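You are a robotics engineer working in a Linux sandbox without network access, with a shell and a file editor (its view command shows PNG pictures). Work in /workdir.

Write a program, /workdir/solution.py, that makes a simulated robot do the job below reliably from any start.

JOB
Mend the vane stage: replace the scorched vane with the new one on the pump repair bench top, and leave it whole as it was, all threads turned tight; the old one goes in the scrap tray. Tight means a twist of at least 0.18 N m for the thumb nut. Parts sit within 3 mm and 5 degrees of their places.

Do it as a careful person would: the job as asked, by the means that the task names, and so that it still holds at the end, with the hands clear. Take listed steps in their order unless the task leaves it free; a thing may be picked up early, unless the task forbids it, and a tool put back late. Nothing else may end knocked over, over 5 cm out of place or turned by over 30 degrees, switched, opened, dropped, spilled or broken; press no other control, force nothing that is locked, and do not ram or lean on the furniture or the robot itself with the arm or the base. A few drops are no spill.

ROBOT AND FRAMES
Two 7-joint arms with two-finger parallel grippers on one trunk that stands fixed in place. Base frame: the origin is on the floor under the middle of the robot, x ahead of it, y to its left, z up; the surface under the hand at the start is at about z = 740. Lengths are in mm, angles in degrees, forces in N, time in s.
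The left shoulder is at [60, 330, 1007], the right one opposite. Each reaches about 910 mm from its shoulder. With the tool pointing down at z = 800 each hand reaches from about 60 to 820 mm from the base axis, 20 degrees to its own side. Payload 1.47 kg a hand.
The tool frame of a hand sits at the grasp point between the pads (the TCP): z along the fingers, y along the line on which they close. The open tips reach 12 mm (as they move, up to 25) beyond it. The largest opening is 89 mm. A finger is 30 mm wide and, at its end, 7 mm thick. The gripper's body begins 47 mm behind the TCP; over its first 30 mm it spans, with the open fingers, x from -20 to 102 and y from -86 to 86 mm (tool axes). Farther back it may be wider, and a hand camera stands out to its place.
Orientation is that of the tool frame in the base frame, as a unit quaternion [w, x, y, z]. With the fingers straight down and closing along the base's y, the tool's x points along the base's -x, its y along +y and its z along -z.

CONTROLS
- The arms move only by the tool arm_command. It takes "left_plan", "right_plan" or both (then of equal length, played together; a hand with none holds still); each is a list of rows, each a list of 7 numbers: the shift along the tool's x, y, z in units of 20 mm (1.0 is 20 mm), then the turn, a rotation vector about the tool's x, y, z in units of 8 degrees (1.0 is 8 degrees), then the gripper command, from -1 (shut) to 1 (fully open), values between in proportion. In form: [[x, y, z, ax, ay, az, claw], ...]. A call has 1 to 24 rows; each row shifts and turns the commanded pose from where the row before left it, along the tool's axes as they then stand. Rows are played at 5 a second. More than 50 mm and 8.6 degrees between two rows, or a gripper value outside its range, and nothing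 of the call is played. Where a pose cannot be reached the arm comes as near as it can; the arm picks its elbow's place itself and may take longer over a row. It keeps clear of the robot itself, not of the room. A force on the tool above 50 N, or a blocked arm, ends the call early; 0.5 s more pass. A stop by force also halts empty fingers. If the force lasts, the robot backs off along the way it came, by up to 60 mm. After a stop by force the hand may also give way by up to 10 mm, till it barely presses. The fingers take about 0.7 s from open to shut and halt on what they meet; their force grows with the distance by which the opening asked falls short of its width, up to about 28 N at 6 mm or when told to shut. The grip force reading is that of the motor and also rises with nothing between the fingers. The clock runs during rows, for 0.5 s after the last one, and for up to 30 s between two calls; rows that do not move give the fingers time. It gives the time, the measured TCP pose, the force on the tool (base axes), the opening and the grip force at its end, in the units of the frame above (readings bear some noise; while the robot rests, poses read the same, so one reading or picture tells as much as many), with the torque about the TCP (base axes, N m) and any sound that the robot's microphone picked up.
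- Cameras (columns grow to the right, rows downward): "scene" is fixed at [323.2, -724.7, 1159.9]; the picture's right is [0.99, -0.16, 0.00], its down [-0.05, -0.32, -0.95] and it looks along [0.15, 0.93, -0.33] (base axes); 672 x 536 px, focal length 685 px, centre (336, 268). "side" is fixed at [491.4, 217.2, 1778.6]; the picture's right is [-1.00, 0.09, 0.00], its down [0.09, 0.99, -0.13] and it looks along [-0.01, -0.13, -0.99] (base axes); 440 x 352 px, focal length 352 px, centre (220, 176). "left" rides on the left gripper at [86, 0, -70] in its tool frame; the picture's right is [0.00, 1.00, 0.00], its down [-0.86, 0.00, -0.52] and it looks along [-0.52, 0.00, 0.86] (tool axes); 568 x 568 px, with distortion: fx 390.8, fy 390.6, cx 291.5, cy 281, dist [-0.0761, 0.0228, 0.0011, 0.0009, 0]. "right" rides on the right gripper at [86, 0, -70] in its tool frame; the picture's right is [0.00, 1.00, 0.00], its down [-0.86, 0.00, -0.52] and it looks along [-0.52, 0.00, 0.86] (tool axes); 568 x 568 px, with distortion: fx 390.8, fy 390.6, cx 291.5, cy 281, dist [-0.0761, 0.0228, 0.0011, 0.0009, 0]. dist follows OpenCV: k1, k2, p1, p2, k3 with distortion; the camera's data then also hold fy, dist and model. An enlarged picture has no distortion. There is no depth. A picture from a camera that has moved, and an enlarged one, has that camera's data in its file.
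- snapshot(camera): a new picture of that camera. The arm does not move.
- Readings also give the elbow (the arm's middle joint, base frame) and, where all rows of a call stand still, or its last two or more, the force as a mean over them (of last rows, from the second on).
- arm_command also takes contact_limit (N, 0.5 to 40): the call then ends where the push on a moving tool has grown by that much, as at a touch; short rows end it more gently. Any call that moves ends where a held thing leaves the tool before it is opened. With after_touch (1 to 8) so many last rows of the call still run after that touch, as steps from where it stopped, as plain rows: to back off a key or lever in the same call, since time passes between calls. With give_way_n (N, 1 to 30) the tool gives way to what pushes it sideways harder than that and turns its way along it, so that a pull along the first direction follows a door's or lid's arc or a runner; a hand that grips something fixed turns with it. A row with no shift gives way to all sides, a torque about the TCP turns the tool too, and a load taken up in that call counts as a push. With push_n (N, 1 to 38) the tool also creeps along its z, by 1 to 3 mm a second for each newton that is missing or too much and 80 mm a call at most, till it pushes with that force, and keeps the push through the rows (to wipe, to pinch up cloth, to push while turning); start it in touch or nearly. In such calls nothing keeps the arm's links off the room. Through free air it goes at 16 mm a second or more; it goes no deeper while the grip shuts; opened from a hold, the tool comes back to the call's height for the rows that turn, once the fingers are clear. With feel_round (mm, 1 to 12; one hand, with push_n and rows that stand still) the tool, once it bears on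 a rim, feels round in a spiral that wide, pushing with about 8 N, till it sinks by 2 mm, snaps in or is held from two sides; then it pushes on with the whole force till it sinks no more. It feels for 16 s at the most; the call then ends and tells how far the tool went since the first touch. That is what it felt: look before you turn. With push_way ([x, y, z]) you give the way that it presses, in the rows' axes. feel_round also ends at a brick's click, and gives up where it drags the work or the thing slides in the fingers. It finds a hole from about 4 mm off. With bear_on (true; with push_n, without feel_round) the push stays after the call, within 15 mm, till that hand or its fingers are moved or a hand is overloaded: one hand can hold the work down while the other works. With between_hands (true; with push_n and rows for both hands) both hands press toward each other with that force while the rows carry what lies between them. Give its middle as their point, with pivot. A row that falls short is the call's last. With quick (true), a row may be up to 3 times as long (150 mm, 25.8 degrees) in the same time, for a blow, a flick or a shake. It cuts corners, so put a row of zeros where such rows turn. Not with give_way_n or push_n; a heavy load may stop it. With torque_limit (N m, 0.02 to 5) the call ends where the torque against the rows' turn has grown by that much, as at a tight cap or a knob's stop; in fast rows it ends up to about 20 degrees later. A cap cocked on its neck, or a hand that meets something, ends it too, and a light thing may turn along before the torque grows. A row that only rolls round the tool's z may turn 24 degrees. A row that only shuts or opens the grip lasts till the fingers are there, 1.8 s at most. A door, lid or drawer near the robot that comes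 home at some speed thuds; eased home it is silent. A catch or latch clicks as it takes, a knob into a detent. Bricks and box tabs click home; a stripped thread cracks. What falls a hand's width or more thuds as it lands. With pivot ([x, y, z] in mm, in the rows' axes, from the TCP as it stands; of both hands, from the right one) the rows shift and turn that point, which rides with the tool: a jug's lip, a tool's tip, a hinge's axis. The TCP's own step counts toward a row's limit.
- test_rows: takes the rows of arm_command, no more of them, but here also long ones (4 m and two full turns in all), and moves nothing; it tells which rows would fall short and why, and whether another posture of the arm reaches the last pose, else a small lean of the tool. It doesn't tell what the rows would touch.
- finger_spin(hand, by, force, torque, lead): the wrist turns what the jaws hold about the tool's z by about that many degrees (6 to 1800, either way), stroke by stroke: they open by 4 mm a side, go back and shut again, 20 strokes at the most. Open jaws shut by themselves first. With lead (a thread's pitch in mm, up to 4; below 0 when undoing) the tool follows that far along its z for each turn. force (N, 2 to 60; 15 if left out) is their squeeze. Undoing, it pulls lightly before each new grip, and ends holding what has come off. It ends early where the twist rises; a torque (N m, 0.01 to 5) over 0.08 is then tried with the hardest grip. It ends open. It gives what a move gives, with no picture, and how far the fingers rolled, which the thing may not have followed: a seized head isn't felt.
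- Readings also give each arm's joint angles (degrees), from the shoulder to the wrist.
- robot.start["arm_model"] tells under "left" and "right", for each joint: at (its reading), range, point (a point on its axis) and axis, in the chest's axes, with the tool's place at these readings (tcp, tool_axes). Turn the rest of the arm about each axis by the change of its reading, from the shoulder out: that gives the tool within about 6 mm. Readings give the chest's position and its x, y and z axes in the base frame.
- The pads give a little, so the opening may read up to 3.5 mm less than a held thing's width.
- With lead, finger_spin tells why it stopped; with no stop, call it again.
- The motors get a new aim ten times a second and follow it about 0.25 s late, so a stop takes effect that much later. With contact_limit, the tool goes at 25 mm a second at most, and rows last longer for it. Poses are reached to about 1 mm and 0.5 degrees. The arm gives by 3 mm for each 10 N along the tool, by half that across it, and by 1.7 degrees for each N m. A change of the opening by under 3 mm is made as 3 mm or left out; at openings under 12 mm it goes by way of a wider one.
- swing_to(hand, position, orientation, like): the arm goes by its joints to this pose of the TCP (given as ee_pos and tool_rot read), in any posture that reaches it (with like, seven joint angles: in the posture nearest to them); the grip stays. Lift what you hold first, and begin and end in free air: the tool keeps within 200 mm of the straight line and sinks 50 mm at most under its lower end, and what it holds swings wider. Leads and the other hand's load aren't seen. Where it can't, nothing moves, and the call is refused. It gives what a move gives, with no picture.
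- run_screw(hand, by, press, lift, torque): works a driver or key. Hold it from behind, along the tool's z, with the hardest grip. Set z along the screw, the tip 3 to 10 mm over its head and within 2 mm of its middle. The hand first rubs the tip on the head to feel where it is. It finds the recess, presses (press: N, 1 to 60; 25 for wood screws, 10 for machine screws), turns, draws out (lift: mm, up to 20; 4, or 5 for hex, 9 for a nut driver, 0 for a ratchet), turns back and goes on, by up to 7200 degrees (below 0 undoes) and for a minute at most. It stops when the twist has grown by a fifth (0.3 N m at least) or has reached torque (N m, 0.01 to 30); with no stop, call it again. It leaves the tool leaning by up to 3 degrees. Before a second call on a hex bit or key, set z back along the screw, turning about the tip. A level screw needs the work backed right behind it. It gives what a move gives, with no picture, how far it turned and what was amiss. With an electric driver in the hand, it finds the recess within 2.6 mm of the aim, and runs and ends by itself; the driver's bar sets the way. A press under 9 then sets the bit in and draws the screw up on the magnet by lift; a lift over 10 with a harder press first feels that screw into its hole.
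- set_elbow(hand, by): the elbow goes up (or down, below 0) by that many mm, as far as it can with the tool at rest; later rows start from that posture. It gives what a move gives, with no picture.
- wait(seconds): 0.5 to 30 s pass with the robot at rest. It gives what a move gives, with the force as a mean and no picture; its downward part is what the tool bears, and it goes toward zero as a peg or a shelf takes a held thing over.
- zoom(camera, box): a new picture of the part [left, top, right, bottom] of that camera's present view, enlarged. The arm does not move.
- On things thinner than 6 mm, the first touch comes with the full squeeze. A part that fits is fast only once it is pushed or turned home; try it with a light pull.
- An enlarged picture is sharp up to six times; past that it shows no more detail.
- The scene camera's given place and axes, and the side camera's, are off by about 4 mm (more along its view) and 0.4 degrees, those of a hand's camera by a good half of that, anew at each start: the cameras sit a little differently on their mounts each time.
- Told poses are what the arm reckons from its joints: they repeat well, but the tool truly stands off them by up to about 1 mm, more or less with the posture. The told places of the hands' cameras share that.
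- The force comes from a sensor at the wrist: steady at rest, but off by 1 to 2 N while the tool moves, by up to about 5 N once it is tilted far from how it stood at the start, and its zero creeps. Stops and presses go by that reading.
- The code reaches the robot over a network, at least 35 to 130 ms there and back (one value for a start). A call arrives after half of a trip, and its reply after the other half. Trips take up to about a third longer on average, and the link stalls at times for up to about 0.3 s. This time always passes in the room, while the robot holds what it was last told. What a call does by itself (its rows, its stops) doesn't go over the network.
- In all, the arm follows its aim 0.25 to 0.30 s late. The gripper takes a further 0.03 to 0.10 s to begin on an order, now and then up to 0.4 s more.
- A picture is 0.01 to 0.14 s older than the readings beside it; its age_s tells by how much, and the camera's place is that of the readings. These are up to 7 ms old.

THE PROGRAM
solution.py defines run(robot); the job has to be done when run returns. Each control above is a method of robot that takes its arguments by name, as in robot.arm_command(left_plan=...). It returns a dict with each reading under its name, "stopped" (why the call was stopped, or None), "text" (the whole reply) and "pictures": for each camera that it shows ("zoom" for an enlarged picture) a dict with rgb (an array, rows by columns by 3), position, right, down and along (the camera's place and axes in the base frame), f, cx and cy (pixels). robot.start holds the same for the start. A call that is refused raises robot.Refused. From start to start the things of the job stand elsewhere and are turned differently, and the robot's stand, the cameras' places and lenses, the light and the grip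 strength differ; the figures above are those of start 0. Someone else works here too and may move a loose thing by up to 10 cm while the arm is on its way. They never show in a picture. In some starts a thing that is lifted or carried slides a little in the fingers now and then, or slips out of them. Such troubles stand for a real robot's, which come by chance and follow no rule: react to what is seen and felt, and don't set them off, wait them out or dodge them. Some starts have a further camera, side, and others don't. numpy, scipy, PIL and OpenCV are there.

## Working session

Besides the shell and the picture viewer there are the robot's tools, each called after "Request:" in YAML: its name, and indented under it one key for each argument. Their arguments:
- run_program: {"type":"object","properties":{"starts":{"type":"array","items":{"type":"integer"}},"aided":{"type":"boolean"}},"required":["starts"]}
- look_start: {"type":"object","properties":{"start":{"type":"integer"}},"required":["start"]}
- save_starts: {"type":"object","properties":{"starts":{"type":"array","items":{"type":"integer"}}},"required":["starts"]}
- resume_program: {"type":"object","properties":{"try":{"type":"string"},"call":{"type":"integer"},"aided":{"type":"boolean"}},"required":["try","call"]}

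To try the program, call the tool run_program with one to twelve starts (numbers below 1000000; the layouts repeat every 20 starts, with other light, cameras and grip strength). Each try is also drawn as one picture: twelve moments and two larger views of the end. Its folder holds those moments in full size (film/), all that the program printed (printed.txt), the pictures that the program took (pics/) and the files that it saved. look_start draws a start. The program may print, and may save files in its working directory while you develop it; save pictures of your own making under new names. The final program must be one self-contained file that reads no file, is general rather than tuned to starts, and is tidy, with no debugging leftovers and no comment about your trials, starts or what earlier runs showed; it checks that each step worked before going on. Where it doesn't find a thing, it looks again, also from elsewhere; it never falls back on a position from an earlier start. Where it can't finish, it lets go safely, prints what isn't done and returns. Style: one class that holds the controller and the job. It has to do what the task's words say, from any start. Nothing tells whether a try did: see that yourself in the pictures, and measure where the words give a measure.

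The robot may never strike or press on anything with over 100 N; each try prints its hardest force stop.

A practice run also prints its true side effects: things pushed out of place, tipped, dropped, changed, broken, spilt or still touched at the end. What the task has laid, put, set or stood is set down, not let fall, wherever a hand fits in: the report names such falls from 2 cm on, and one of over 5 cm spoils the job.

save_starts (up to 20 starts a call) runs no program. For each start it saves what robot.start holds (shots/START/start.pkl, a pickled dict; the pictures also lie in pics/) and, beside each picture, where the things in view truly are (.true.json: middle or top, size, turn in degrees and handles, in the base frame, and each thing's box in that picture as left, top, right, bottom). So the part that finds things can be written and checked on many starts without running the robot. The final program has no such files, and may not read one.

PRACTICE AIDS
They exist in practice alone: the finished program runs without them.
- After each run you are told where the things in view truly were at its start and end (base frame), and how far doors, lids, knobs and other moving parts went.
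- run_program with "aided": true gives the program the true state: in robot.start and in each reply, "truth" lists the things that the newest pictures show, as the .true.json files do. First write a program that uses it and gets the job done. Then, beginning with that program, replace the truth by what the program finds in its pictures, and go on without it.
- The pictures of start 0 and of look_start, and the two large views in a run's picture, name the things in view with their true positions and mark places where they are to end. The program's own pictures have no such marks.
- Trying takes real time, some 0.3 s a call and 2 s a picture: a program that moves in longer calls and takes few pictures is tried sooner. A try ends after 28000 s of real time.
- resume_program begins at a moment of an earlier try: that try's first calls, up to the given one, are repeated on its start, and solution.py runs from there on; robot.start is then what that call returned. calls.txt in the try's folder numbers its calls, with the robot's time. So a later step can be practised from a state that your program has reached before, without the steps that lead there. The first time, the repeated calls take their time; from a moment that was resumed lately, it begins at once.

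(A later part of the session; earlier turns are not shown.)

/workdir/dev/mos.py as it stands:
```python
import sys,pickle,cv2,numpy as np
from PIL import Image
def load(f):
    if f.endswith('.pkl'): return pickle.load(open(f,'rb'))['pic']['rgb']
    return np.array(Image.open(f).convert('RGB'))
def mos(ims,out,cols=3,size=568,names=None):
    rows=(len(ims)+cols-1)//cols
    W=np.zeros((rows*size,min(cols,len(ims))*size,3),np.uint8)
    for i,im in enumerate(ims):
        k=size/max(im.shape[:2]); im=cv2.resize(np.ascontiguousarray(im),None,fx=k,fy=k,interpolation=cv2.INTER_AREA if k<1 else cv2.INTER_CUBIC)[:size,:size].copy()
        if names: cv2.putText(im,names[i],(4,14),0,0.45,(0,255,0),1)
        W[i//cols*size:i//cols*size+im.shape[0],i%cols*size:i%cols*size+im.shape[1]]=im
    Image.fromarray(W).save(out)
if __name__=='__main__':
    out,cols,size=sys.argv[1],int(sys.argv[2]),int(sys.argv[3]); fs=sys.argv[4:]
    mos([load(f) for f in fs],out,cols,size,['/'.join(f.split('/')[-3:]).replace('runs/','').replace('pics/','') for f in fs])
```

```bash
cd /workdir; sed -n 1,420p dev/p2_job.py
```

```text
SHOULDER = {"left": (60, 330), "right": (60, -330)}
BENCH = 740.0       # rough height of the bench top; a touch on the stage gives the exact one
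CRUISE = 160.0      # height of the TCP over the bench at which a held part clears the stage
STUD_TOP = 95.0
PITCH = 1.0
THREAD = 6.0        # how far a nut rises till it is free
STROKE = 238.0      # one turn of the wrist on a nut
TIGHT = 0.30        # twist aimed for, in N m
FINGERS_CLEAR = -32.2   # place of the TCP along the slot at which the fingers just pass the rotor
LEVEL = (3, 3, 0, 0, 0, 4)


@dataclass
class Part:
    name: str
    edges: np.ndarray
    colour: str
    face: np.ndarray    # points that show the colour
    size: float         # radius of its footprint
    hold: np.ndarray    # pose of the TCP on it
    width: float        # between the pads
    opening: float      # of the fingers that come for it
    period: int         # the turn after which it is the same again
    seat: np.ndarray    # its place in the stage's frame
    flat: bool = False  # held by flat faces
    pose: np.ndarray = None     # where it was last seen or left


def nut(side):
    face = np.vstack([arc(0, 0, 14, 8), arc(0, 0, 9, 12.5), arc(0, 0, 4, 12.5)])[:, :3]
    return Part("thumb nut", NUT_EDGES, "yellow", face, 13, frame(z=27.5) @ DOWN, 25.4, 36, 15,
                frame(side * STUD, 0, 83))


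def cover():
    return Part("end cover", COVER_EDGES, "white", arc(0, 0, 7, 30)[:, :3], 61, frame(z=35) @ DOWN, 26, 44, 180,
                frame(z=76))


def ring():
    return Part("stator ring", RING_EDGES, "red", arc(0, 0, 30, 35.5)[:, :3], 61, frame(z=26) @ DOWN, 78, 89, 180,
                frame(z=46))


def vane(name, colour):
    face = box_corners((-6, -3, 0, 3, 6), (-1, 1), (29,))
    return Part(name, VANE_EDGES, colour, face, 10, frame(-11.8, 0, 37) @ DOWN, 6, 20, 180,
                frame(-20.5, 0, 46), flat=True)


class Unfinished(Exception):
    """The job cannot go on."""


class Lost(Exception):
    """The part that was carried has left the fingers."""


class VaneJob:
    """Controls both arms and mends the vane stage."""

    def __init__(self, robot):
        self.robot = robot
        self.state = robot.start
        self.aim = {hand: self.tool(hand) for hand in SHOULDER}
        self.claw = {hand: 1.0 for hand in SHOULDER}
        self.mount = {hand: np.eye(4) for hand in SHOULDER}
        self.stage = {}         # the stage's pose as each hand reckons it
        self.hand = "right"     # the hand at work
        self.held = None        # the part in that hand
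        self.grasp = None       # the pose of that part in the tool's frame
        self.tray = None
        self.holder = None
        self.first_tools = dict(self.aim)
        self.first_views = {hand: View(robot.start["pictures"][hand], np.eye(4), self.tool(hand), 89)
                            for hand in SHOULDER}
        self.nuts, self.cover, self.ring = [nut(-1), nut(1)], cover(), ring()
        self.old, self.new = vane("scorched vane", "dark"), vane("new vane", "orange")

    # Readings

    def reading(self, name):
        return self.state[f"{self.hand}_{name}"]

    def tool(self, hand=None):
        hand = hand or self.hand
        pose = frame(*self.state[hand + "_ee_pos"])
        pose[:3, :3] = Rotation.from_quat(np.roll(self.state[hand + "_tool_rot"], -1)).as_matrix()
        return pose

    def bench(self):
        return self.stage[self.hand][2, 3] if self.hand in self.stage else BENCH

    def bearing(self, pose):
        """The direction of a pose from the shoulder: a tool with this yaw has its wrist in mid range."""
        x, y = pose[:2, 3] - SHOULDER[self.hand]
        return float(np.degrees(np.arctan2(y, x)))

    def wind(self, pose):
        """How far the wrist is turned from mid range with the tool in this pose."""
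        return wrap(yaw_of(pose) - self.bearing(pose) - self.lean) + self.lean

    @property
    def lean(self):
        return 20 if self.hand == "right" else -20

    def look(self, at=None, radius=0):
        """A picture from the hand's camera at rest, enlarged to a radius around a point if one is given."""
        self.state = self.robot.wait(seconds=0.5)
        if at is None:
            picture = self.robot.snapshot(camera=self.hand)["pictures"][self.hand]
        else:
            whole, tool = self.first_views[self.hand], self.first_tools[self.hand]
            at = apply(tool @ np.linalg.inv(self.tool()), at)
            size = len(whole.rgb)
            half = min(radius * whole.focal[0] / np.linalg.norm(at - whole.pose[:3, 3]), size / 2)
            middle = np.clip(whole.project(at), half, size - half)
            box = [int(value) for value in np.r_[middle - half, middle + half]]
            picture = self.robot.zoom(camera=self.hand, box=box)["pictures"]["zoom"]
        return View(picture, self.mount[self.hand], self.tool(), self.reading("grip_width"))

    # Motion

    def play(self, rows, **limits):
        """Play rows of shift and turn. Tells whether they ran to their end."""
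        for first in range(0, len(rows), 24):
            plan = [[float(value) for value in row] for row in rows[first:first + 24]]
            self.state = self.robot.arm_command(**{self.hand + "_plan": plan}, **limits)
            if self.state["stopped"]:
                self.aim[self.hand] = self.tool()
            if self.held and not self.gripping(self.held):
                self.held = None
                raise Lost
            if self.state["stopped"]:
                return False
        return True

    def rows_to(self, target, pace=35):
        """Rows along a straight line that turn the way which keeps the wrist in its range."""
        start = self.aim[self.hand]
        swing = self.wind(target) + self.bearing(target) - self.wind(start) - self.bearing(start)
        rest = step_of(between(frame(yaw=swing) @ start, target))[3:]
        shift = target[:3, 3] - start[:3, 3]
        turn = abs(swing) + np.linalg.norm(rest)
        count = int(np.ceil(max(np.linalg.norm(shift) / pace, turn / 8.2, 1)))
        poses = []
        for share in np.linspace(0, 1, count + 1):
            pose = frame(yaw=swing * share) @ start @ nudge(np.r_[0, 0, 0, rest * share])
            pose[:3, 3] = start[:3, 3] + shift * share
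            poses.append(pose)
        self.aim[self.hand] = target
        return [self.row(step_of(between(a, b))) for a, b in zip(poses, poses[1:])]

    def rows_round(self, angle, rise=0.0):
        """Rows that only roll the tool, anticlockwise as seen from above."""
        count = int(np.ceil(abs(angle) / 23.9))
        step = np.array([0, 0, -rise, 0, 0, -angle])
        self.aim[self.hand] = self.aim[self.hand] @ nudge(step)
        return [self.row(step / count) for _ in range(count)]

    def rows_grip(self, opening):
        self.claw[self.hand] = float(np.clip(2 * opening / 89 - 1, -1, 1))
        return [self.row(np.zeros(6))]

    def row(self, step):
        return np.r_[step[:3] / 20, step[3:] / 8, self.claw[self.hand]]

    def grip(self, opening):
        self.play(self.rows_grip(opening))

    def gripping(self, part):
        return -4.5 < self.reading("grip_width") - part.width < 3

    def move(self, target, **limits):
        return self.play(self.rows_to(target), **limits)

    def rows_true(self, share=1.0):
        """A row that makes up for what the tool stands off its aim."""
        aim = self.aim[self.hand]
        return [self.row(np.r_[share * (aim[:3, 3] - self.tool()[:3, 3]) @ aim[:3, :3], 0, 0, 0])]

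    def miss(self):
        """How far the tool stands off its aim. The arm moves in steps of about a millimetre."""
        off = self.tool()[:3, 3] - self.aim[self.hand][:3, 3]
        return float(np.linalg.norm(off * (1, 1, 0.5)))

    def settle(self, target):
        """Go to a pose close by, and correct what the arm leaves over."""
        self.move(target)
        for _ in range(3):
            if self.miss() < 0.65 or np.linalg.norm(self.reading("ft_force")) > 6:
                break
            self.play(self.rows_true(0.7))

    def travel(self, target):
        """Go to a pose in free air: up, across and down."""
        height = self.bench() + CRUISE
        start = self.aim[self.hand]
        rows = []
        if gap(start, target) > 8 or abs(wrap(yaw_of(start) - yaw_of(target))) > 8:
            if start[2, 3] < height - 1:
                rows += self.rows_to(at_height(start, height))
            if target[2, 3] < height - 1:
                rows += self.rows_to(at_height(target, height))
        arrived = self.play(rows + self.rows_to(target))
        if arrived and np.linalg.norm(self.tool()[:3, 3] - target[:3, 3]) > 3:
            self.aim[self.hand] = self.tool()
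            arrived = self.move(target)
        return arrived and np.linalg.norm(self.tool()[:3, 3] - target[:3, 3]) < 5

    def lower(self, target, force=5):
        """Go down to a pose or to a touch. Tells how far above the pose the tool has stayed."""
        for _ in range(3):
            before = self.tool()[2, 3]
            if self.move(target, contact_limit=force) or before - self.tool()[2, 3] < 1:
                break
        return self.tool()[2, 3] - target[2, 3]

    def rise(self, by):
        return self.move(frame(z=by) @ self.aim[self.hand])

    def use(self, hand):
        """Take the other hand out of the way and go on with this one."""
        self.hand = "left" if hand == "right" else "right"
        self.rest()
        self.hand = hand

    def rest(self):
        side = np.sign(SHOULDER[self.hand][1])
        self.travel(frame(370, side * 340, self.bench() + 320, -side * 110) @ DOWN)

    def clearance(self, tool, opening, part=None):
        """The room that the gripper in this pose has to the stage and to the other things."""
        half = opening / 2
        fingers = box_corners((-15, 0, 15), (-half - 10, -half, half, half + 10), (finger_length(opening),))
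        body = np.vstack([box_corners((-20, 20), (-half - 42, -half, half, half + 42), (-47,)),
                          box_corners((60, 102), (-30, 0, 30), (-47,))])
        points = apply(tool, np.vstack([fingers, body]))
        return min(self.room(point, part) for point in points)

    def room(self, point, part=None):
        """The distance from a point to the nearest of the known things, but for one part."""
        stage = self.stage[self.hand]
        boxes = [(stage, (88, 62, 8)), (stage, (68, 45, 46)), (stage, (63, 39, 100)), (self.tray, (66, 52, 26)),
                 (self.holder, (46, 20, 14)), (frame(stage[0, 3] + 220, 0, stage[2, 3]), (110, 600, 30)),
                 (frame(stage[0, 3] + 260, 0, stage[2, 3]), (110, 600, 270))]
        boxes += [(other.pose, (other.size, min(other.size, 39), 30))
                  for other in (*self.nuts, self.cover, self.ring, self.new)
                  if other is not part and other.pose is not None]
        return min(np.linalg.norm(np.maximum(abs(apply(np.linalg.inv(pose), point)) - size, 0))
                   for pose, size in boxes if pose is not None)

    def handiest(self, part, pose):
        """Of the poses in which a part looks the same, the one in which the hand gets at it best."""
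        def merit(option):
            tool = option @ part.hold
            wind = abs(self.wind(tool))
            return (min(self.clearance(tool, part.opening, part), 12) - 0.02 * wind - 0.5 * max(wind - 125, 0)
                    - 0.01 * abs(wrap(yaw_of(tool) - yaw_of(self.aim[self.hand]))))
        return max((pose @ frame(yaw=turn) for turn in range(0, 360, part.period)), key=merit)

    # Finding things

    def outlooks(self, around):
        """Pictures from more and more places around a pose."""
        for x, y, height, turn in ((0, 0, 250, 90), (0, 0, 250, -90), (-90, 110, 300, 0), (-90, -110, 300, 0),
                                   (-60, 200, 340, -90), (-60, -200, 340, 90)):
            spot = frame(min(around[0, 3] + x, 620), around[1, 3] + y, self.bench() + height)
            self.travel(spot @ frame(yaw=self.bearing(spot) + turn) @ DOWN)
            yield self.look()

    def stage_in(self, views, around, half):
        """The closed stage in these pictures, or None."""
        best, best_score = None, 0.5
        for view in views:
            for guess in search(view, CLOSED_EDGES, around, half, range(0, 180, 15), cell=1.5):
                pose, _, score = fit([view], CLOSED_EDGES, guess, (4, 4, 4, 0, 0, 8), reaches=(8, 5, 3, 2, 1.2))
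                nuts = min(view.share("yellow", apply(pose @ part.seat, part.face)) for part in self.nuts)
                wall = view.share("red", apply(pose, np.vstack([arc(0, 0, z, 39)[:, :3] for z in (52, 60, 68)])))
                score += min(nuts, 0.3) + min(wall, 0.1) * 3 - 0.4
                if score > best_score:
                    best, best_score = pose, score
        return best

    def find_stage(self):
        middle = frame(520, 0, BENCH)
        stage = self.stage_in(self.first_views.values(), middle, 260)
        for view in self.outlooks(middle) if stage is None else ():
            stage = self.stage_in([view], middle, 300)
            if stage is not None:
                break
        if stage is None:
            raise Unfinished("the vane stage was not found")
        return stage if abs(wrap(yaw_of(stage) - 45)) < 90 else stage @ frame(yaw=180)

    def survey(self, stage):
        """Measure the stage, and how the camera sits on this hand, by a touch and from several sides."""
        def above(height, turn, along=0):
            return frame(*apply(stage, (along, 0, height)), self.bearing(stage) + turn) @ DOWN

        def look():
            return self.look(apply(stage, (0, 0, 90)), 74)

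        turn = 90 * np.sign(self.wind(self.aim[self.hand]))
        self.travel(above(190, turn))
        views = [look()]
        stage, _, score = fit(views, CLOSED_EDGES, stage, (4, 4, 4, 0, 0, 4), reaches=(8, 5, 3, 2, 1.2))
        if score < 0.4:
            raise Unfinished("the vane stage is not as expected")
        knob = 100 + finger_length(0)
        self.play(self.rows_grip(0) + self.rows_to(above(knob + 15, turn)))
        if self.lower(above(knob - 10, turn), force=3) < 1:
            raise Unfinished("the cover's knob was not felt")
        stage = at_height(stage, self.tool()[2, 3] - knob)
        self.play(self.rows_to(above(140, turn)) + self.rows_grip(89))
        for roll, height, along in ((0, 140, 0), (-turn, 150, -45), (0, 150, 45), (-turn, 140, 0), (0, 190, 0)):
            turn += roll
            self.play(self.rows_round(roll) + self.rows_to(above(height, turn, along)))
            views.append(look())
        stage, mount, score = fit(views, CLOSED_EDGES, stage, LEVEL, (2.5, 2.5, 3, 0.4, 0.4, 0.4),
                                  reaches=(5, 3, 2, 1.2, 0.7, 0.5))
        if score < 0.4:
            raise Unfinished("the vane stage could not be measured")
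        self.stage[self.hand], self.mount[self.hand] = stage, mount

    def tray_in(self, view, around):
        """The scrap tray in a picture, or None."""
        middle = frame(*around[:2, 3], self.bench() + 22)
        image, seen = view.plan(middle, 300, 2)
        mask = cv2.morphologyEx((colours(image)["yellow"] & seen).astype(np.uint8), cv2.MORPH_OPEN, np.ones((3, 3)))
        outlines = cv2.findContours(mask, cv2.RETR_EXTERNAL, cv2.CHAIN_APPROX_SIMPLE)[0]
        if not outlines:
            return None
        (y, x), sides, angle = cv2.minAreaRect(max(outlines, key=cv2.contourArea))
        if not (55 < max(sides) < 85 and 40 < min(sides) < 68):
            return None
        return at_height(middle, self.bench()) @ frame(2 * x - 300, 2 * y - 300, 0, 90 * (sides[0] > sides[1]) - angle)

    def find_tray(self, view):
        around = self.tray if self.tray is not None else frame(50, 250) @ frame(*self.stage[self.hand][:3, 3])
        tray = self.tray_in(view, around)
        for view in self.outlooks(around) if tray is None else ():
            tray = self.tray_in(view, around)
            if tray is not None:
                break
        if tray is None:
            raise Unfinished("the scrap tray was not found")
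        self.tray = tray

    def part_in(self, view, part, around, half):
        """An upright part at the height of a pose and near it, or None."""
        yaws = range(0, 180, 6) if part.period == 180 else [0]
        spread = (3, 3, 0.3, 0, 0, 5 if part.period == 180 else 0)
        best, best_score = None, 0.55
        for guess in search(view, part.edges, frame(*around[:3, 3]), half, yaws):
            pose, _, score = fit([view], part.edges, guess, spread)
            if view.share(part.colour, apply(pose, part.face)) > 0.2 and score > best_score:
                best, best_score = pose, score
        return best

    def locate(self, part):
        """Hover over a part, ready to take it, and measure where it is."""
        for _ in range(4):
            self.hover(part, self.handiest(part, part.pose))
            view = self.look(apply(part.pose, (0, 0, 15)), part.size + 25)
            pose = self.part_in(view, part, part.pose, 15)
            if pose is not None and gap(pose, part.pose) < 8:
                part.pose = pose
                return
            for view in self.outlooks(part.pose) if pose is None else ():
                for height in (part.pose[2, 3], self.bench()):
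                    pose = self.part_in(view, part, at_height(part.pose, height), 220) if pose is None else pose
                if pose is not None:
                    break
            if pose is None:
                break
            part.pose = pose
        raise Unfinished(f"the {part.name} was not found")

    def hover(self, part, pose):
        self.travel(frame(z=50) @ pose @ part.hold)
        if self.reading("grip_width") < 45:
            self.grip(max(part.opening, 50))

    # Handling parts

    def reach_for(self, part, tool):
        """Bring the open fingers down around a part. Tells whether they got there."""
        self.travel(frame(z=50) @ tool)
        self.play(self.rows_grip(part.opening) + self.rows_to(frame(z=30) @ tool))
        self.settle(frame(z=22) @ tool)
        if self.lower(tool) < 2:
            self.settle(tool)
            return True
        self.rise(35)
        return False

    def take(self, part, pose, hold=None):
        """Close the fingers on a part. Tells whether they hold it."""
        if not self.reach_for(part, pose @ (part.hold if hold is None else hold)):
            return False
        self.grip(0)
        if not self.gripping(part):
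            self.grip(part.opening)
            self.rise(50)
            return False
        self.holding(part, pose)
        return True

    def holding(self, part, pose):
        """Note how a part lies in the fingers, which centre it and turn flat faces square."""
        self.held, self.grasp = part, between(self.tool(), pose)
        self.grasp[1, 3] = 0
        if part.flat:
            self.grasp = self.grasp @ frame(yaw=wrap(yaw_of(self.tool()) - yaw_of(pose), 180))

    def fetch(self, part):
        """Find a part and lift it clear of what it stands on."""
        for _ in range(4):
```

```bash
cd /workdir; sed -n '421,$p' dev/p2_job.py; cat dev/p3_log.py; cat dev/lv.py dev/tv.py
```

```text
            self.locate(part)
            if self.take(part, self.handiest(part, part.pose)):
                return self.lift()
        raise Unfinished(f"the {part.name} could not be taken")

    def lift(self, force=14):
        """Draw the held part straight up, clear of the studs if it is on the stage."""
        foot = (self.tool() @ self.grasp)[2, 3] - self.bench()
        by = max(STUD_TOP + 4 - foot, 8) if foot > 40 else 14
        return self.move(frame(z=by) @ self.aim[self.hand], contact_limit=force)

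    def tool_for(self, pose):
        """The pose of the tool that brings the held part to a pose."""
        return pose @ np.linalg.inv(self.grasp)

    def check_grasp(self):
        """Look at the held part, which may have slid between the pads."""
        part = self.held
        view = self.look(apply(self.tool() @ self.grasp, (0, 0, 12)), part.size * 1.3 + 12)
        spread = (2, 0.3, 2, 0.3, 3, 0.5 if part.period == 180 else 0)
        pose, _, score = fit([view], part.edges, self.tool() @ self.grasp, spread, reaches=(5, 3, 2, 1.2, 0.7))
        off = step_of(between(self.tool() @ self.grasp, pose))
        if score > 0.7 and not part.flat:
            self.grasp = between(self.tool(), pose)
        return off, score

    def release(self, pose):
        part, self.held = self.held, None
        part.pose = pose
        self.play(self.rows_grip(part.opening) + self.rows_to(frame(z=50) @ self.aim[self.hand]))

    def free_spots(self, part):
        """Places on the bench for a part, the handiest first."""
        stage = self.stage[self.hand]
        rim = np.vstack([box_corners((-part.size, 0, part.size), (0,), (5,)),
                         box_corners((0,), (-part.opening / 2 - 10, part.opening / 2 + 10), (5,))])
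        spots = []
        for x in range(-170, 31, 20):
            for y in range(-190, 191, 20):
                spot = frame(stage[0, 3] + x, stage[1, 3] + y, stage[2, 3], yaw_of(stage))
                reach = np.linalg.norm(spot[:2, 3] - SHOULDER[self.hand])
                room = min(self.room(point, part) for point in apply(spot, rim))
                if room > 12 and 300 < reach < 690:
                    spots.append((np.hypot(x, y) - 4 * min(room, 45) + max(390 - reach, reach - 610, 0), spot))
        return [spot for _, spot in sorted(spots, key=lambda item: item[0])]

    def park(self):
        """Set the held part down on a free place of the bench."""
        part, tried = self.held, []
        for spot in self.free_spots(part):
            if len(tried) < 4 and all(gap(spot, other) > 70 for other in tried):
                tried.append(spot)
                spot = self.handiest(part, spot)
                self.travel(frame(z=36) @ self.tool_for(spot))
                self.check_grasp()
                if 0.5 < self.lower(frame(z=-4) @ self.tool_for(spot), force=4) < 12:
                    pose = self.tool() @ self.grasp
                    self.release(frame(*pose[:2, 3], self.bench(), yaw_of(pose)))
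                    return True
        raise Unfinished(f"no place was found for the {part.name}")

    def probe(self, seat, depth, tries):
        """Lower the held part to this height over its seat, at one offset after the other till it gets there."""
        start = self.tool()[2, 3] - self.tool_for(seat)[2, 3]
        for x, y in tries:
            tool = self.tool_for(seat @ frame(x, y))
            self.settle(frame(z=start) @ tool)
            height = self.lower(frame(z=depth - 3) @ tool, force=6) - 3
            if height < 2.5:
                return True
            start = min(start, depth + height + 2)
            self.rise(2)
        return False

    def insert(self, seat, entry, depth, tries):
        """Bring the held part over its seat and lower it; it meets something this far above the seat."""
        self.travel(frame(z=entry + 14) @ self.tool_for(seat))
        self.check_grasp()
        self.move(frame(z=entry + 4) @ self.tool_for(seat))
        return self.probe(seat, depth, tries)

    def seen_at(self, part, pose, spread=(1, 1, 1, 1, 1, 1)):
        """How far a part is from a pose, as a shift and a turn; None if it is not there."""
        view = self.look(apply(pose, (0, 0, 15)), part.size * 1.2 + 12)
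        found, _, score = fit([view], part.edges, pose, spread, reaches=(4, 3, 2, 1.2, 0.7))
        if score > 0.5 and view.share(part.colour, apply(found, part.face)) > 0.2:
            return step_of(between(pose, found))
        return None

    def seat_of(self, part):
        """A part's place on the stage, turned the way that suits the wrist."""
        seat = self.stage[self.hand] @ part.seat
        return min((seat @ frame(yaw=turn) for turn in range(0, 360, part.period)),
                   key=lambda option: abs(self.wind(option)))

    # The thumb nuts

    def regrip(self, part, rise, wind):
        """Let a nut on its stud go and roll the wrist. Gives the rows that take it again."""
        tool = self.nut_pose(part, rise, wind) @ part.hold
        rows = self.rows_grip(part.opening) + self.rows_round(wind - self.wind(self.aim[self.hand]))
        self.play(rows + self.rows_to(tool))
        return (self.rows_true(0.7) if self.miss() > 0.65 else []) + self.rows_grip(0)

    def stroke(self, part, rise, angle, **limits):
        """Turn a nut on its stud with a new grip, following the thread. Tells whether it went all the way."""
        rows = self.regrip(part, rise, -angle / 2)
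        turned = self.play(rows + self.rows_round(angle, PITCH * angle / 360), **limits)
        if not self.gripping(part):
            raise Unfinished("the thumb nut is not between the fingers")
        return turned

    def nut_pose(self, part, rise, wind):
        """The pose of a nut on its stud, turned so that the wrist that holds it is wound this far."""
        seat = self.stage[self.hand] @ part.seat
        return frame(*seat[:2, 3], seat[2, 3] + rise, self.bearing(seat) + wind)

    def nut_rise(self, part):
        """How far a nut on its stud stands above the cover, or None if it is not there."""
        seat = self.stage[self.hand] @ part.seat
        view = self.look(apply(seat, (0, 0, 15)), 28)
        fits = [fit([view], part.edges, frame(z=rise) @ seat, (0.3, 0.3, 2, 0, 0, 0)) for rise in (0, 3, 6)]
        pose, _, score = max(fits, key=lambda result: result[2])
        if score > 0.5 and view.share(part.colour, apply(pose, part.face)) > 0.2:
            return pose[2, 3] - seat[2, 3]
        return None

    def undo(self, part):
        """Turn a nut off its stud and lay it aside."""
        rise = 0.0
        for _ in range(4):
            if self.reach_for(part, self.nut_pose(part, rise, -STROKE / 2) @ part.hold):
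                while rise < THREAD + 0.4:
                    self.stroke(part, rise, STROKE)
                    rise += PITCH * STROKE / 360
                part.pose = self.nut_pose(part, THREAD, STROKE / 2)
                self.holding(part, part.pose)
                try:
                    if self.lift(force=6):
                        return self.put_aside(part)
                    self.release(part.pose)
                except Lost:
                    self.rise(45)
            self.hover(part, self.nut_pose(part, 0, 0))
            rise = self.nut_rise(part)
            if rise is None:
                return self.put_aside(part)
        raise Unfinished("a thumb nut does not come off")

    def twist(self):
        return float(self.reading("wrist_torque")[2])

    def tighten(self, part):
        """Turn a seated nut on in small steps till the twist is high enough."""
        best = 0.0
        for _ in range(3):
            rows = self.regrip(part, 0, 40)
            zero = self.twist()
            self.play(rows)
            twists = []
            while len(twists) < 20 and best < TIGHT:
                self.play(self.rows_round(-4))
                twists.append(self.twist() - zero)
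                best = max(best, float(np.median(([0, 0] + twists)[-3:])))
            if best > 0.8 * TIGHT:
                return True
        return False

    def screw_on(self, part):
        """Put a nut on its stud, run it down and tighten it."""
        rise = None
        for _ in range(5):
            if rise is None:
                self.bring(part, lambda: self.onto_studs(self.nut_pose(part, THREAD, STROKE / 2)))
                self.held, rise, ready = None, THREAD, True
            else:
                ready = self.reach_for(part, self.nut_pose(part, rise, STROKE / 2) @ part.hold)
            tight = ready and self.run_down(part, rise) and self.tighten(part)
            self.grip(part.opening)
            self.hover(part, self.nut_pose(part, 0, self.wind(self.aim[self.hand])))
            rise = self.nut_rise(part)
            if tight and rise is not None and rise < 1:
                part.pose = None
                return
        raise Unfinished("a thumb nut is not tight")

    def run_down(self, part, rise):
        """Turn a nut down its stud till the twist rises."""
        for height in np.arange(rise, -2.5, -PITCH * STROKE / 360):
            if not self.stroke(part, max(height, 0.3), -STROKE, torque_limit=0.1) and height < 1.5:
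                return True
        return False

    # The steps of the job

    def bring(self, part, deliver):
        """Fetch a part and deliver it; if it leaves the fingers on the way, find it and begin again."""
        for _ in range(5):
            try:
                if self.held is None and not self.fetch(part):
                    self.release(part.pose)
                elif deliver():
                    return
                else:
                    self.park()
            except Lost:
                self.rise(10)
        raise Unfinished(f"the {part.name} could not be brought to its place")

    def put_aside(self, part):
        self.bring(part, self.park)

    def onto_studs(self, seat):
        tries = [(0, 0), (1.3, 0), (-1.3, 0), (0, 1.3), (0, -1.3), (2.6, 0), (-2.6, 0)]
        return self.insert(seat, self.bench() + STUD_TOP - seat[2, 3], 0, tries)

    def take_off(self, part):
        part.pose = self.seat_of(part)
        self.put_aside(part)

    def put_on(self, part):
        """Bring a part from the bench down over the studs."""
        seat = self.seat_of(part)
        for _ in range(3):
            self.bring(part, lambda: self.onto_studs(seat))
            self.release(seat)
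            self.hover(part, seat)
            off = self.seen_at(part, seat)
            if off is not None and np.linalg.norm(off[:3]) < 2.5 and np.linalg.norm(off[3:5]) < 4:
                return
        raise Unfinished(f"the {part.name} is not in its place")

    def find_slot(self):
        """Look at the open stage. Gives its pose with x from the worn side to the sound one."""
        stage = self.stage[self.hand]
        for height, turn in ((150, 0), (150, 180), (190, 90)):
            self.travel(frame(*stage[:2, 3], stage[2, 3] + height, yaw_of(self.seat_of(self.ring)) + turn) @ DOWN)
            self.grip(64)
            view = self.look(apply(stage, (0, 0, 80)), 68)
            pose, _, score = max((fit([view], OPEN_EDGES, stage @ frame(yaw=flip), (1, 1, 0, 0, 0, 1))
                                  for flip in (0, 180)), key=lambda result: result[2])
            if score > 0.5:
                return pose
        raise Unfinished("the rotor was not found")

    def take_out_vane(self):
        part = self.old
        for _ in range(4):
            part.pose = self.find_slot() @ part.seat
            hold = min((part.hold @ frame(yaw=turn) for turn in (0, 180)), key=lambda h: abs(self.wind(part.pose @ h)))
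            try:
                if self.take(part, part.pose, hold):
                    self.lift()
                    return self.scrap(part)
            except Lost:
                self.rise(10)
        raise Unfinished("the scorched vane did not come out")

    def scrap(self, part):
        """Stand the held vane in the tray."""
        for _ in range(4):
            tray = self.tray
            spot = frame(*tray[:2, 3], self.bench() + 4)
            spot = frame(*tray[:2, 3], self.bench() + 4 + part.hold[2, 3], self.bearing(spot) - 110) @ DOWN
            start = self.aim[self.hand]
            self.travel(frame(0, spot[1, 3] - start[1, 3], 0) @ at_height(start, self.bench() + 220))
            self.travel(frame(z=160) @ spot)
            self.find_tray(self.look())
            if gap(tray, self.tray) < 20:
                self.travel(frame(z=32) @ spot)
                self.lower(frame(z=-4) @ spot, force=3)
                return self.release(self.tool() @ self.grasp)
        raise Unfinished("the scorched vane is not in the scrap tray")

    def find_new_vane(self):
        around = frame(60, -250, 4) @ frame(*self.stage[self.hand][:3, 3])
        for view in self.outlooks(around):
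            self.new.pose = self.part_in(view, self.new, around, 150)
            if self.new.pose is not None:
                self.holder = frame(z=-4) @ self.new.pose
                return
        raise Unfinished("the new vane was not found")

    def into_slot(self, seat):
        """Set the held vane in the slot, then draw it out till the fingers pass down beside the rotor."""
        across = [(3, 0), (3, 0.9), (3, -0.9), (3, 1.8), (3, -1.8)]
        if not self.insert(seat, 29, 22, across):
            return False
        y = between(seat, self.tool() @ self.grasp)[1, 3]
        x = FINGERS_CLEAR - between(self.slot, self.tool_for(seat))[0, 3]
        return self.probe(seat, 0, [(x - back, y) for back in (0, 0.9, 1.8, 2.7)])

    def put_in_vane(self):
        part = self.new
        self.slot = self.find_slot()
        seat = self.slot @ part.seat
        for _ in range(3):
            self.bring(part, lambda: self.into_slot(seat))
            self.release(seat)
            self.hover(part, seat)
            off = self.seen_at(part, seat, (2, 1, 0.3, 0, 0, 4))
            if off is not None and np.linalg.norm(off[:3]) < 2 and abs(off[5]) < 3:
                return
            raise Unfinished("the new vane is askew")
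        raise Unfinished("the new vane is not in its slot")

    def mend(self):
        stage = self.find_stage()
        self.use("left")
        self.survey(stage)
        self.find_tray(self.first_views["left"])
        self.use("right")
        self.survey(self.stage["left"])
        self.find_new_vane()
        for part in self.nuts:
            self.undo(part)
        self.take_off(self.cover)
        self.take_off(self.ring)
        self.use("left")
        self.take_out_vane()
        self.use("right")
        self.put_in_vane()
        self.put_on(self.ring)
        self.put_on(self.cover)
        for part in self.nuts:
            self.screw_on(part)
        self.rest()


def run(robot):
    job = VaneJob(robot)
    try:
        job.mend()
    except Unfinished as reason:
        print("Not done:", reason)


# ---- development logging (not part of the final program)
import functools, pickle, traceback, time as _time
np.set_printoptions(precision=2, suppress=True, linewidth=200)
_J = [None]; _D = [0]; _N = [0]; _T = [None]
def _s(v):
    if callable(v): return ''
    if isinstance(v, Part): return v.name
    if isinstance(v, View): return 'v%d' % getattr(v, 'n', -1)
    if isinstance(v, np.ndarray) and v.shape == (4, 4):
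        t = np.degrees(v[:2, 2])
        return '<%.1f %.1f %.1f y%.1f%s>' % (*v[:3, 3], yaw_of(v), ' t%.1f,%.1f' % tuple(t) if abs(t).max() > .25 else '')
    if isinstance(v, np.ndarray): return str(v) if v.size < 13 else '[%d]' % len(v)
    if isinstance(v, (list, tuple)): return '(' + ','.join(_s(x) for x in v) + ')' if len(v) < 7 else '[%d]' % len(v)
    if isinstance(v, (float, np.floating)): return '%.2f' % v
    return str(v)
def _p(*a): print('%6.1f' % _J[0].state['time_s'], ' ' * _D[0] + ' '.join(str(x) for x in a))
def _wrap(name, enter):
    f = getattr(VaneJob, name)
    @functools.wraps(f)
    def g(self, *a, **k):
        _J[0] = self
        if enter: _p('>', name, self.hand, *map(_s, a))
        _D[0] += 1
        try: r = f(self, *a, **k)
        except BaseException as e:
            _D[0] -= 1; _p('!', name, type(e).__name__, e); raise
        _D[0] -= 1
        if not enter or r is not None: _p(name, *(map(_s, a) if not enter else ()), '=', _s(r), *(['at', _s(self.tool()), 'F', self.reading('ft_force'), 'w', self.reading('grip_width')] if name in ('lower', 'stroke', 'take', 'lift') else ()))
        return r
    setattr(VaneJob, name, g)
for _n in 'survey undo screw_on run_down tighten put_aside put_on take_out_vane put_in_vane scrap park insert fetch release into_slot find_new_vane'.split():
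    if hasattr(VaneJob, _n): _wrap(_n, True)
for _n in 'stage_in tray_in part_in take lift lower stroke probe check_grasp seen_at nut_rise find_slot'.split():
    if hasattr(VaneJob, _n): _wrap(_n, False)
_look = VaneJob.look
def _look2(self, *a, **k):
    v = _look(self, *a, **k); _N[0] += 1; v.n = _N[0]
    d = dict(v.__dict__); d.pop('smooth'); d['rgb'] = cv2.imencode('.png', v.rgb)[1]; d['clear'] = cv2.imencode('.png', v.clear)[1]
    d.update(tool=self.tool(), truth=_T[0], t=self.state['time_s'], hand=self.hand, stage=self.stage.get(self.hand), held=self.held and self.held.name, grasp=self.grasp)
    pickle.dump(d, open('v%03d.pkl' % v.n, 'wb'))
    if _T[0] and self.held:
        for t in _T[0]:
            if 'centre' in t and np.linalg.norm(np.array(t['centre']) - self.tool()[:3, 3]) < 45: _p('TRUE', t['name'], np.array(t['centre']) - self.tool()[:3, 3], t['yaw'], t['tilt'], t['foot_top_z'])
    return v
VaneJob.look = _look2
_fit = fit; VERB = 0
def fit(views, edges, pose, spread, *a, **k):
    r = _fit(views, edges, pose, spread, *a, **k)
    if r[2] > 0.4 and _J[0] and (a or VERB): _p('fit', _s(views), _s(r[0]), 'd', step_of(between(pose, r[0])), 'q%.2f' % r[2], *(['mount', step_of(r[1])] if a else ()))
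    return r
class _Robot:
    def __init__(s, r): s._r = r; s.start = r.start; s.Refused = r.Refused
    def __getattr__(s, n):
        f = getattr(s._r, n)
        def g(**k):
            r = f(**k)
            if n in ('snapshot', 'zoom'): _T[0] = r.get('truth')
            elif _J[0]:
                h = _J[0].hand
                ex = [l for l in r['text'].split('\n') if l.strip() and not l.startswith(('left', 'right', 'chest', 'time', 'stop'))]
                F = np.linalg.norm(r[h + '_ft_force'])
                if (r['stopped'] and 'contact_limit' not in k) or ex or F > 9 or 'left the tool' in (r['stopped'] or ''): _p('#', (r['stopped'] or '')[:50], ex or '', 'F', r[h + '_ft_force'], 'w', r[h + '_grip_width'], r[h + '_ee_pos'], 'J', r[h + '_joint angles'])
            return r
        return g
_tw = VaneJob.twist
def _tw2(self):
    v = _tw(self); print('%.2f' % v, end=' '); return v
VaneJob.twist = _tw2
_run = run
def run(robot):
    import builtins, sys
    log = open('log.txt', 'w'); out = sys.stdout; sys.stdout = log; t0 = _time.time()
    try: _run(_Robot(robot))
    except Exception: traceback.print_exc(file=log)
    finally: sys.stdout = out; log.close()
    L = open('log.txt').read().split('\n')
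    print('\n'.join(l[:150] for l in L if ' ! ' in l or 'Not done' in l or 'Error' in l)[-700:]); print('end t', _J[0].state['time_s'], 'real %.0f' % (_time.time() - t0))
import sys,pickle,glob; sys.path.insert(0,'/workdir/dev')
from final import *
from mos import mos
from tv import over
np.set_printoptions(precision=2,suppress=True,linewidth=170)
def V(run,n):
    d=pickle.load(open(glob.glob(f'/workdir/runs/{run}*')[0]+'/v%03d.pkl'%n,'rb')); v=View.__new__(View); v.__dict__.update(d)
    v.rgb=cv2.imdecode(d['rgb'],-1); v.clear=cv2.imdecode(d['clear'],-1); v.smooth=cv2.GaussianBlur(v.rgb.astype(np.float32),(0,0),0.8); return v
if __name__=='__main__':
    run=sys.argv[1]; ns=[int(a) for a in sys.argv[2:]]
    mos([V(run,n).rgb for n in ns],'/workdir/v.png',min(4,len(ns)),470,['%s v%d'%(run,n) for n in ns])
import sys,pickle,time; sys.path.insert(0,'dev')
from p1_vision import *
from mos import mos
np.set_printoptions(precision=2,suppress=True,linewidth=160)
def toolpose(st,h):
    q=st[h+'_tool_rot'];T=np.eye(4);T[:3,:3]=Rotation.from_quat([q[1],q[2],q[3],q[0]]).as_matrix();T[:3,3]=st[h+'_ee_pos'];return T
def load(f,h='right',mount=np.eye(4)):
    d=pickle.load(open(f,'rb'));T=toolpose(d['st'],h)
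    v=View(d['pic'],mount,T,d['st'][h+'_grip_width']);v.tool=T;v.truth=d.get('truth');return v
def over(v,edges=None,k=2,shift=np.eye(4)):
    im=cv2.resize(v.rgb,None,fx=k,fy=k,interpolation=cv2.INTER_CUBIC)
    cs,_=cv2.findContours(cv2.resize(v.clear,None,fx=k,fy=k,interpolation=0),cv2.RETR_LIST,cv2.CHAIN_APPROX_NONE);cv2.drawContours(im,cs,-1,(255,0,255),1)
    if edges is not None:
        for p in v.project(edges[:,:3],shift): cv2.circle(im,(int((p[0]+.5)*k),int((p[1]+.5)*k)),1,(0,255,0),-1)
    return im
if __name__=='__main__':
    ims=[]
    LV=(3,3,0,0,0,4);F6=(3,3,3,4,4,4)
    for f,e,p,sp in [('002_start0/s1z',CLOSED_EDGES,frame(446,50,740,90),LV),('008_start0/a0',COVER_EDGES,frame(0,0,-35),F6),('009_start0/a0',RING_EDGES,frame(0,0,-26),F6),('009_start0/a3',OPEN_EDGES,frame(446,50,740,90),LV),('008_start0/a1',COVER_EDGES,None,LV),('002_start0/v1',VANE_EDGES,frame(506,-200,744,90),LV)]:
        v=load('runs/'+f+'.pkl');t=time.time()
        if p is None: p=search(v,e,frame(*v.tool[:2,3],740),120,np.arange(0,180,5))[0];print(step_of(p),time.time()-t)
        if sp is F6: p=v.tool@DOWN@p
        P,_,q=fit([v],e,p,sp);print(f,step_of(between(p,P)),round(q,2),time.time()-t)
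        ims.append(over(v,moved(P,e)))
    mos(ims,'v.png',3,660)
```

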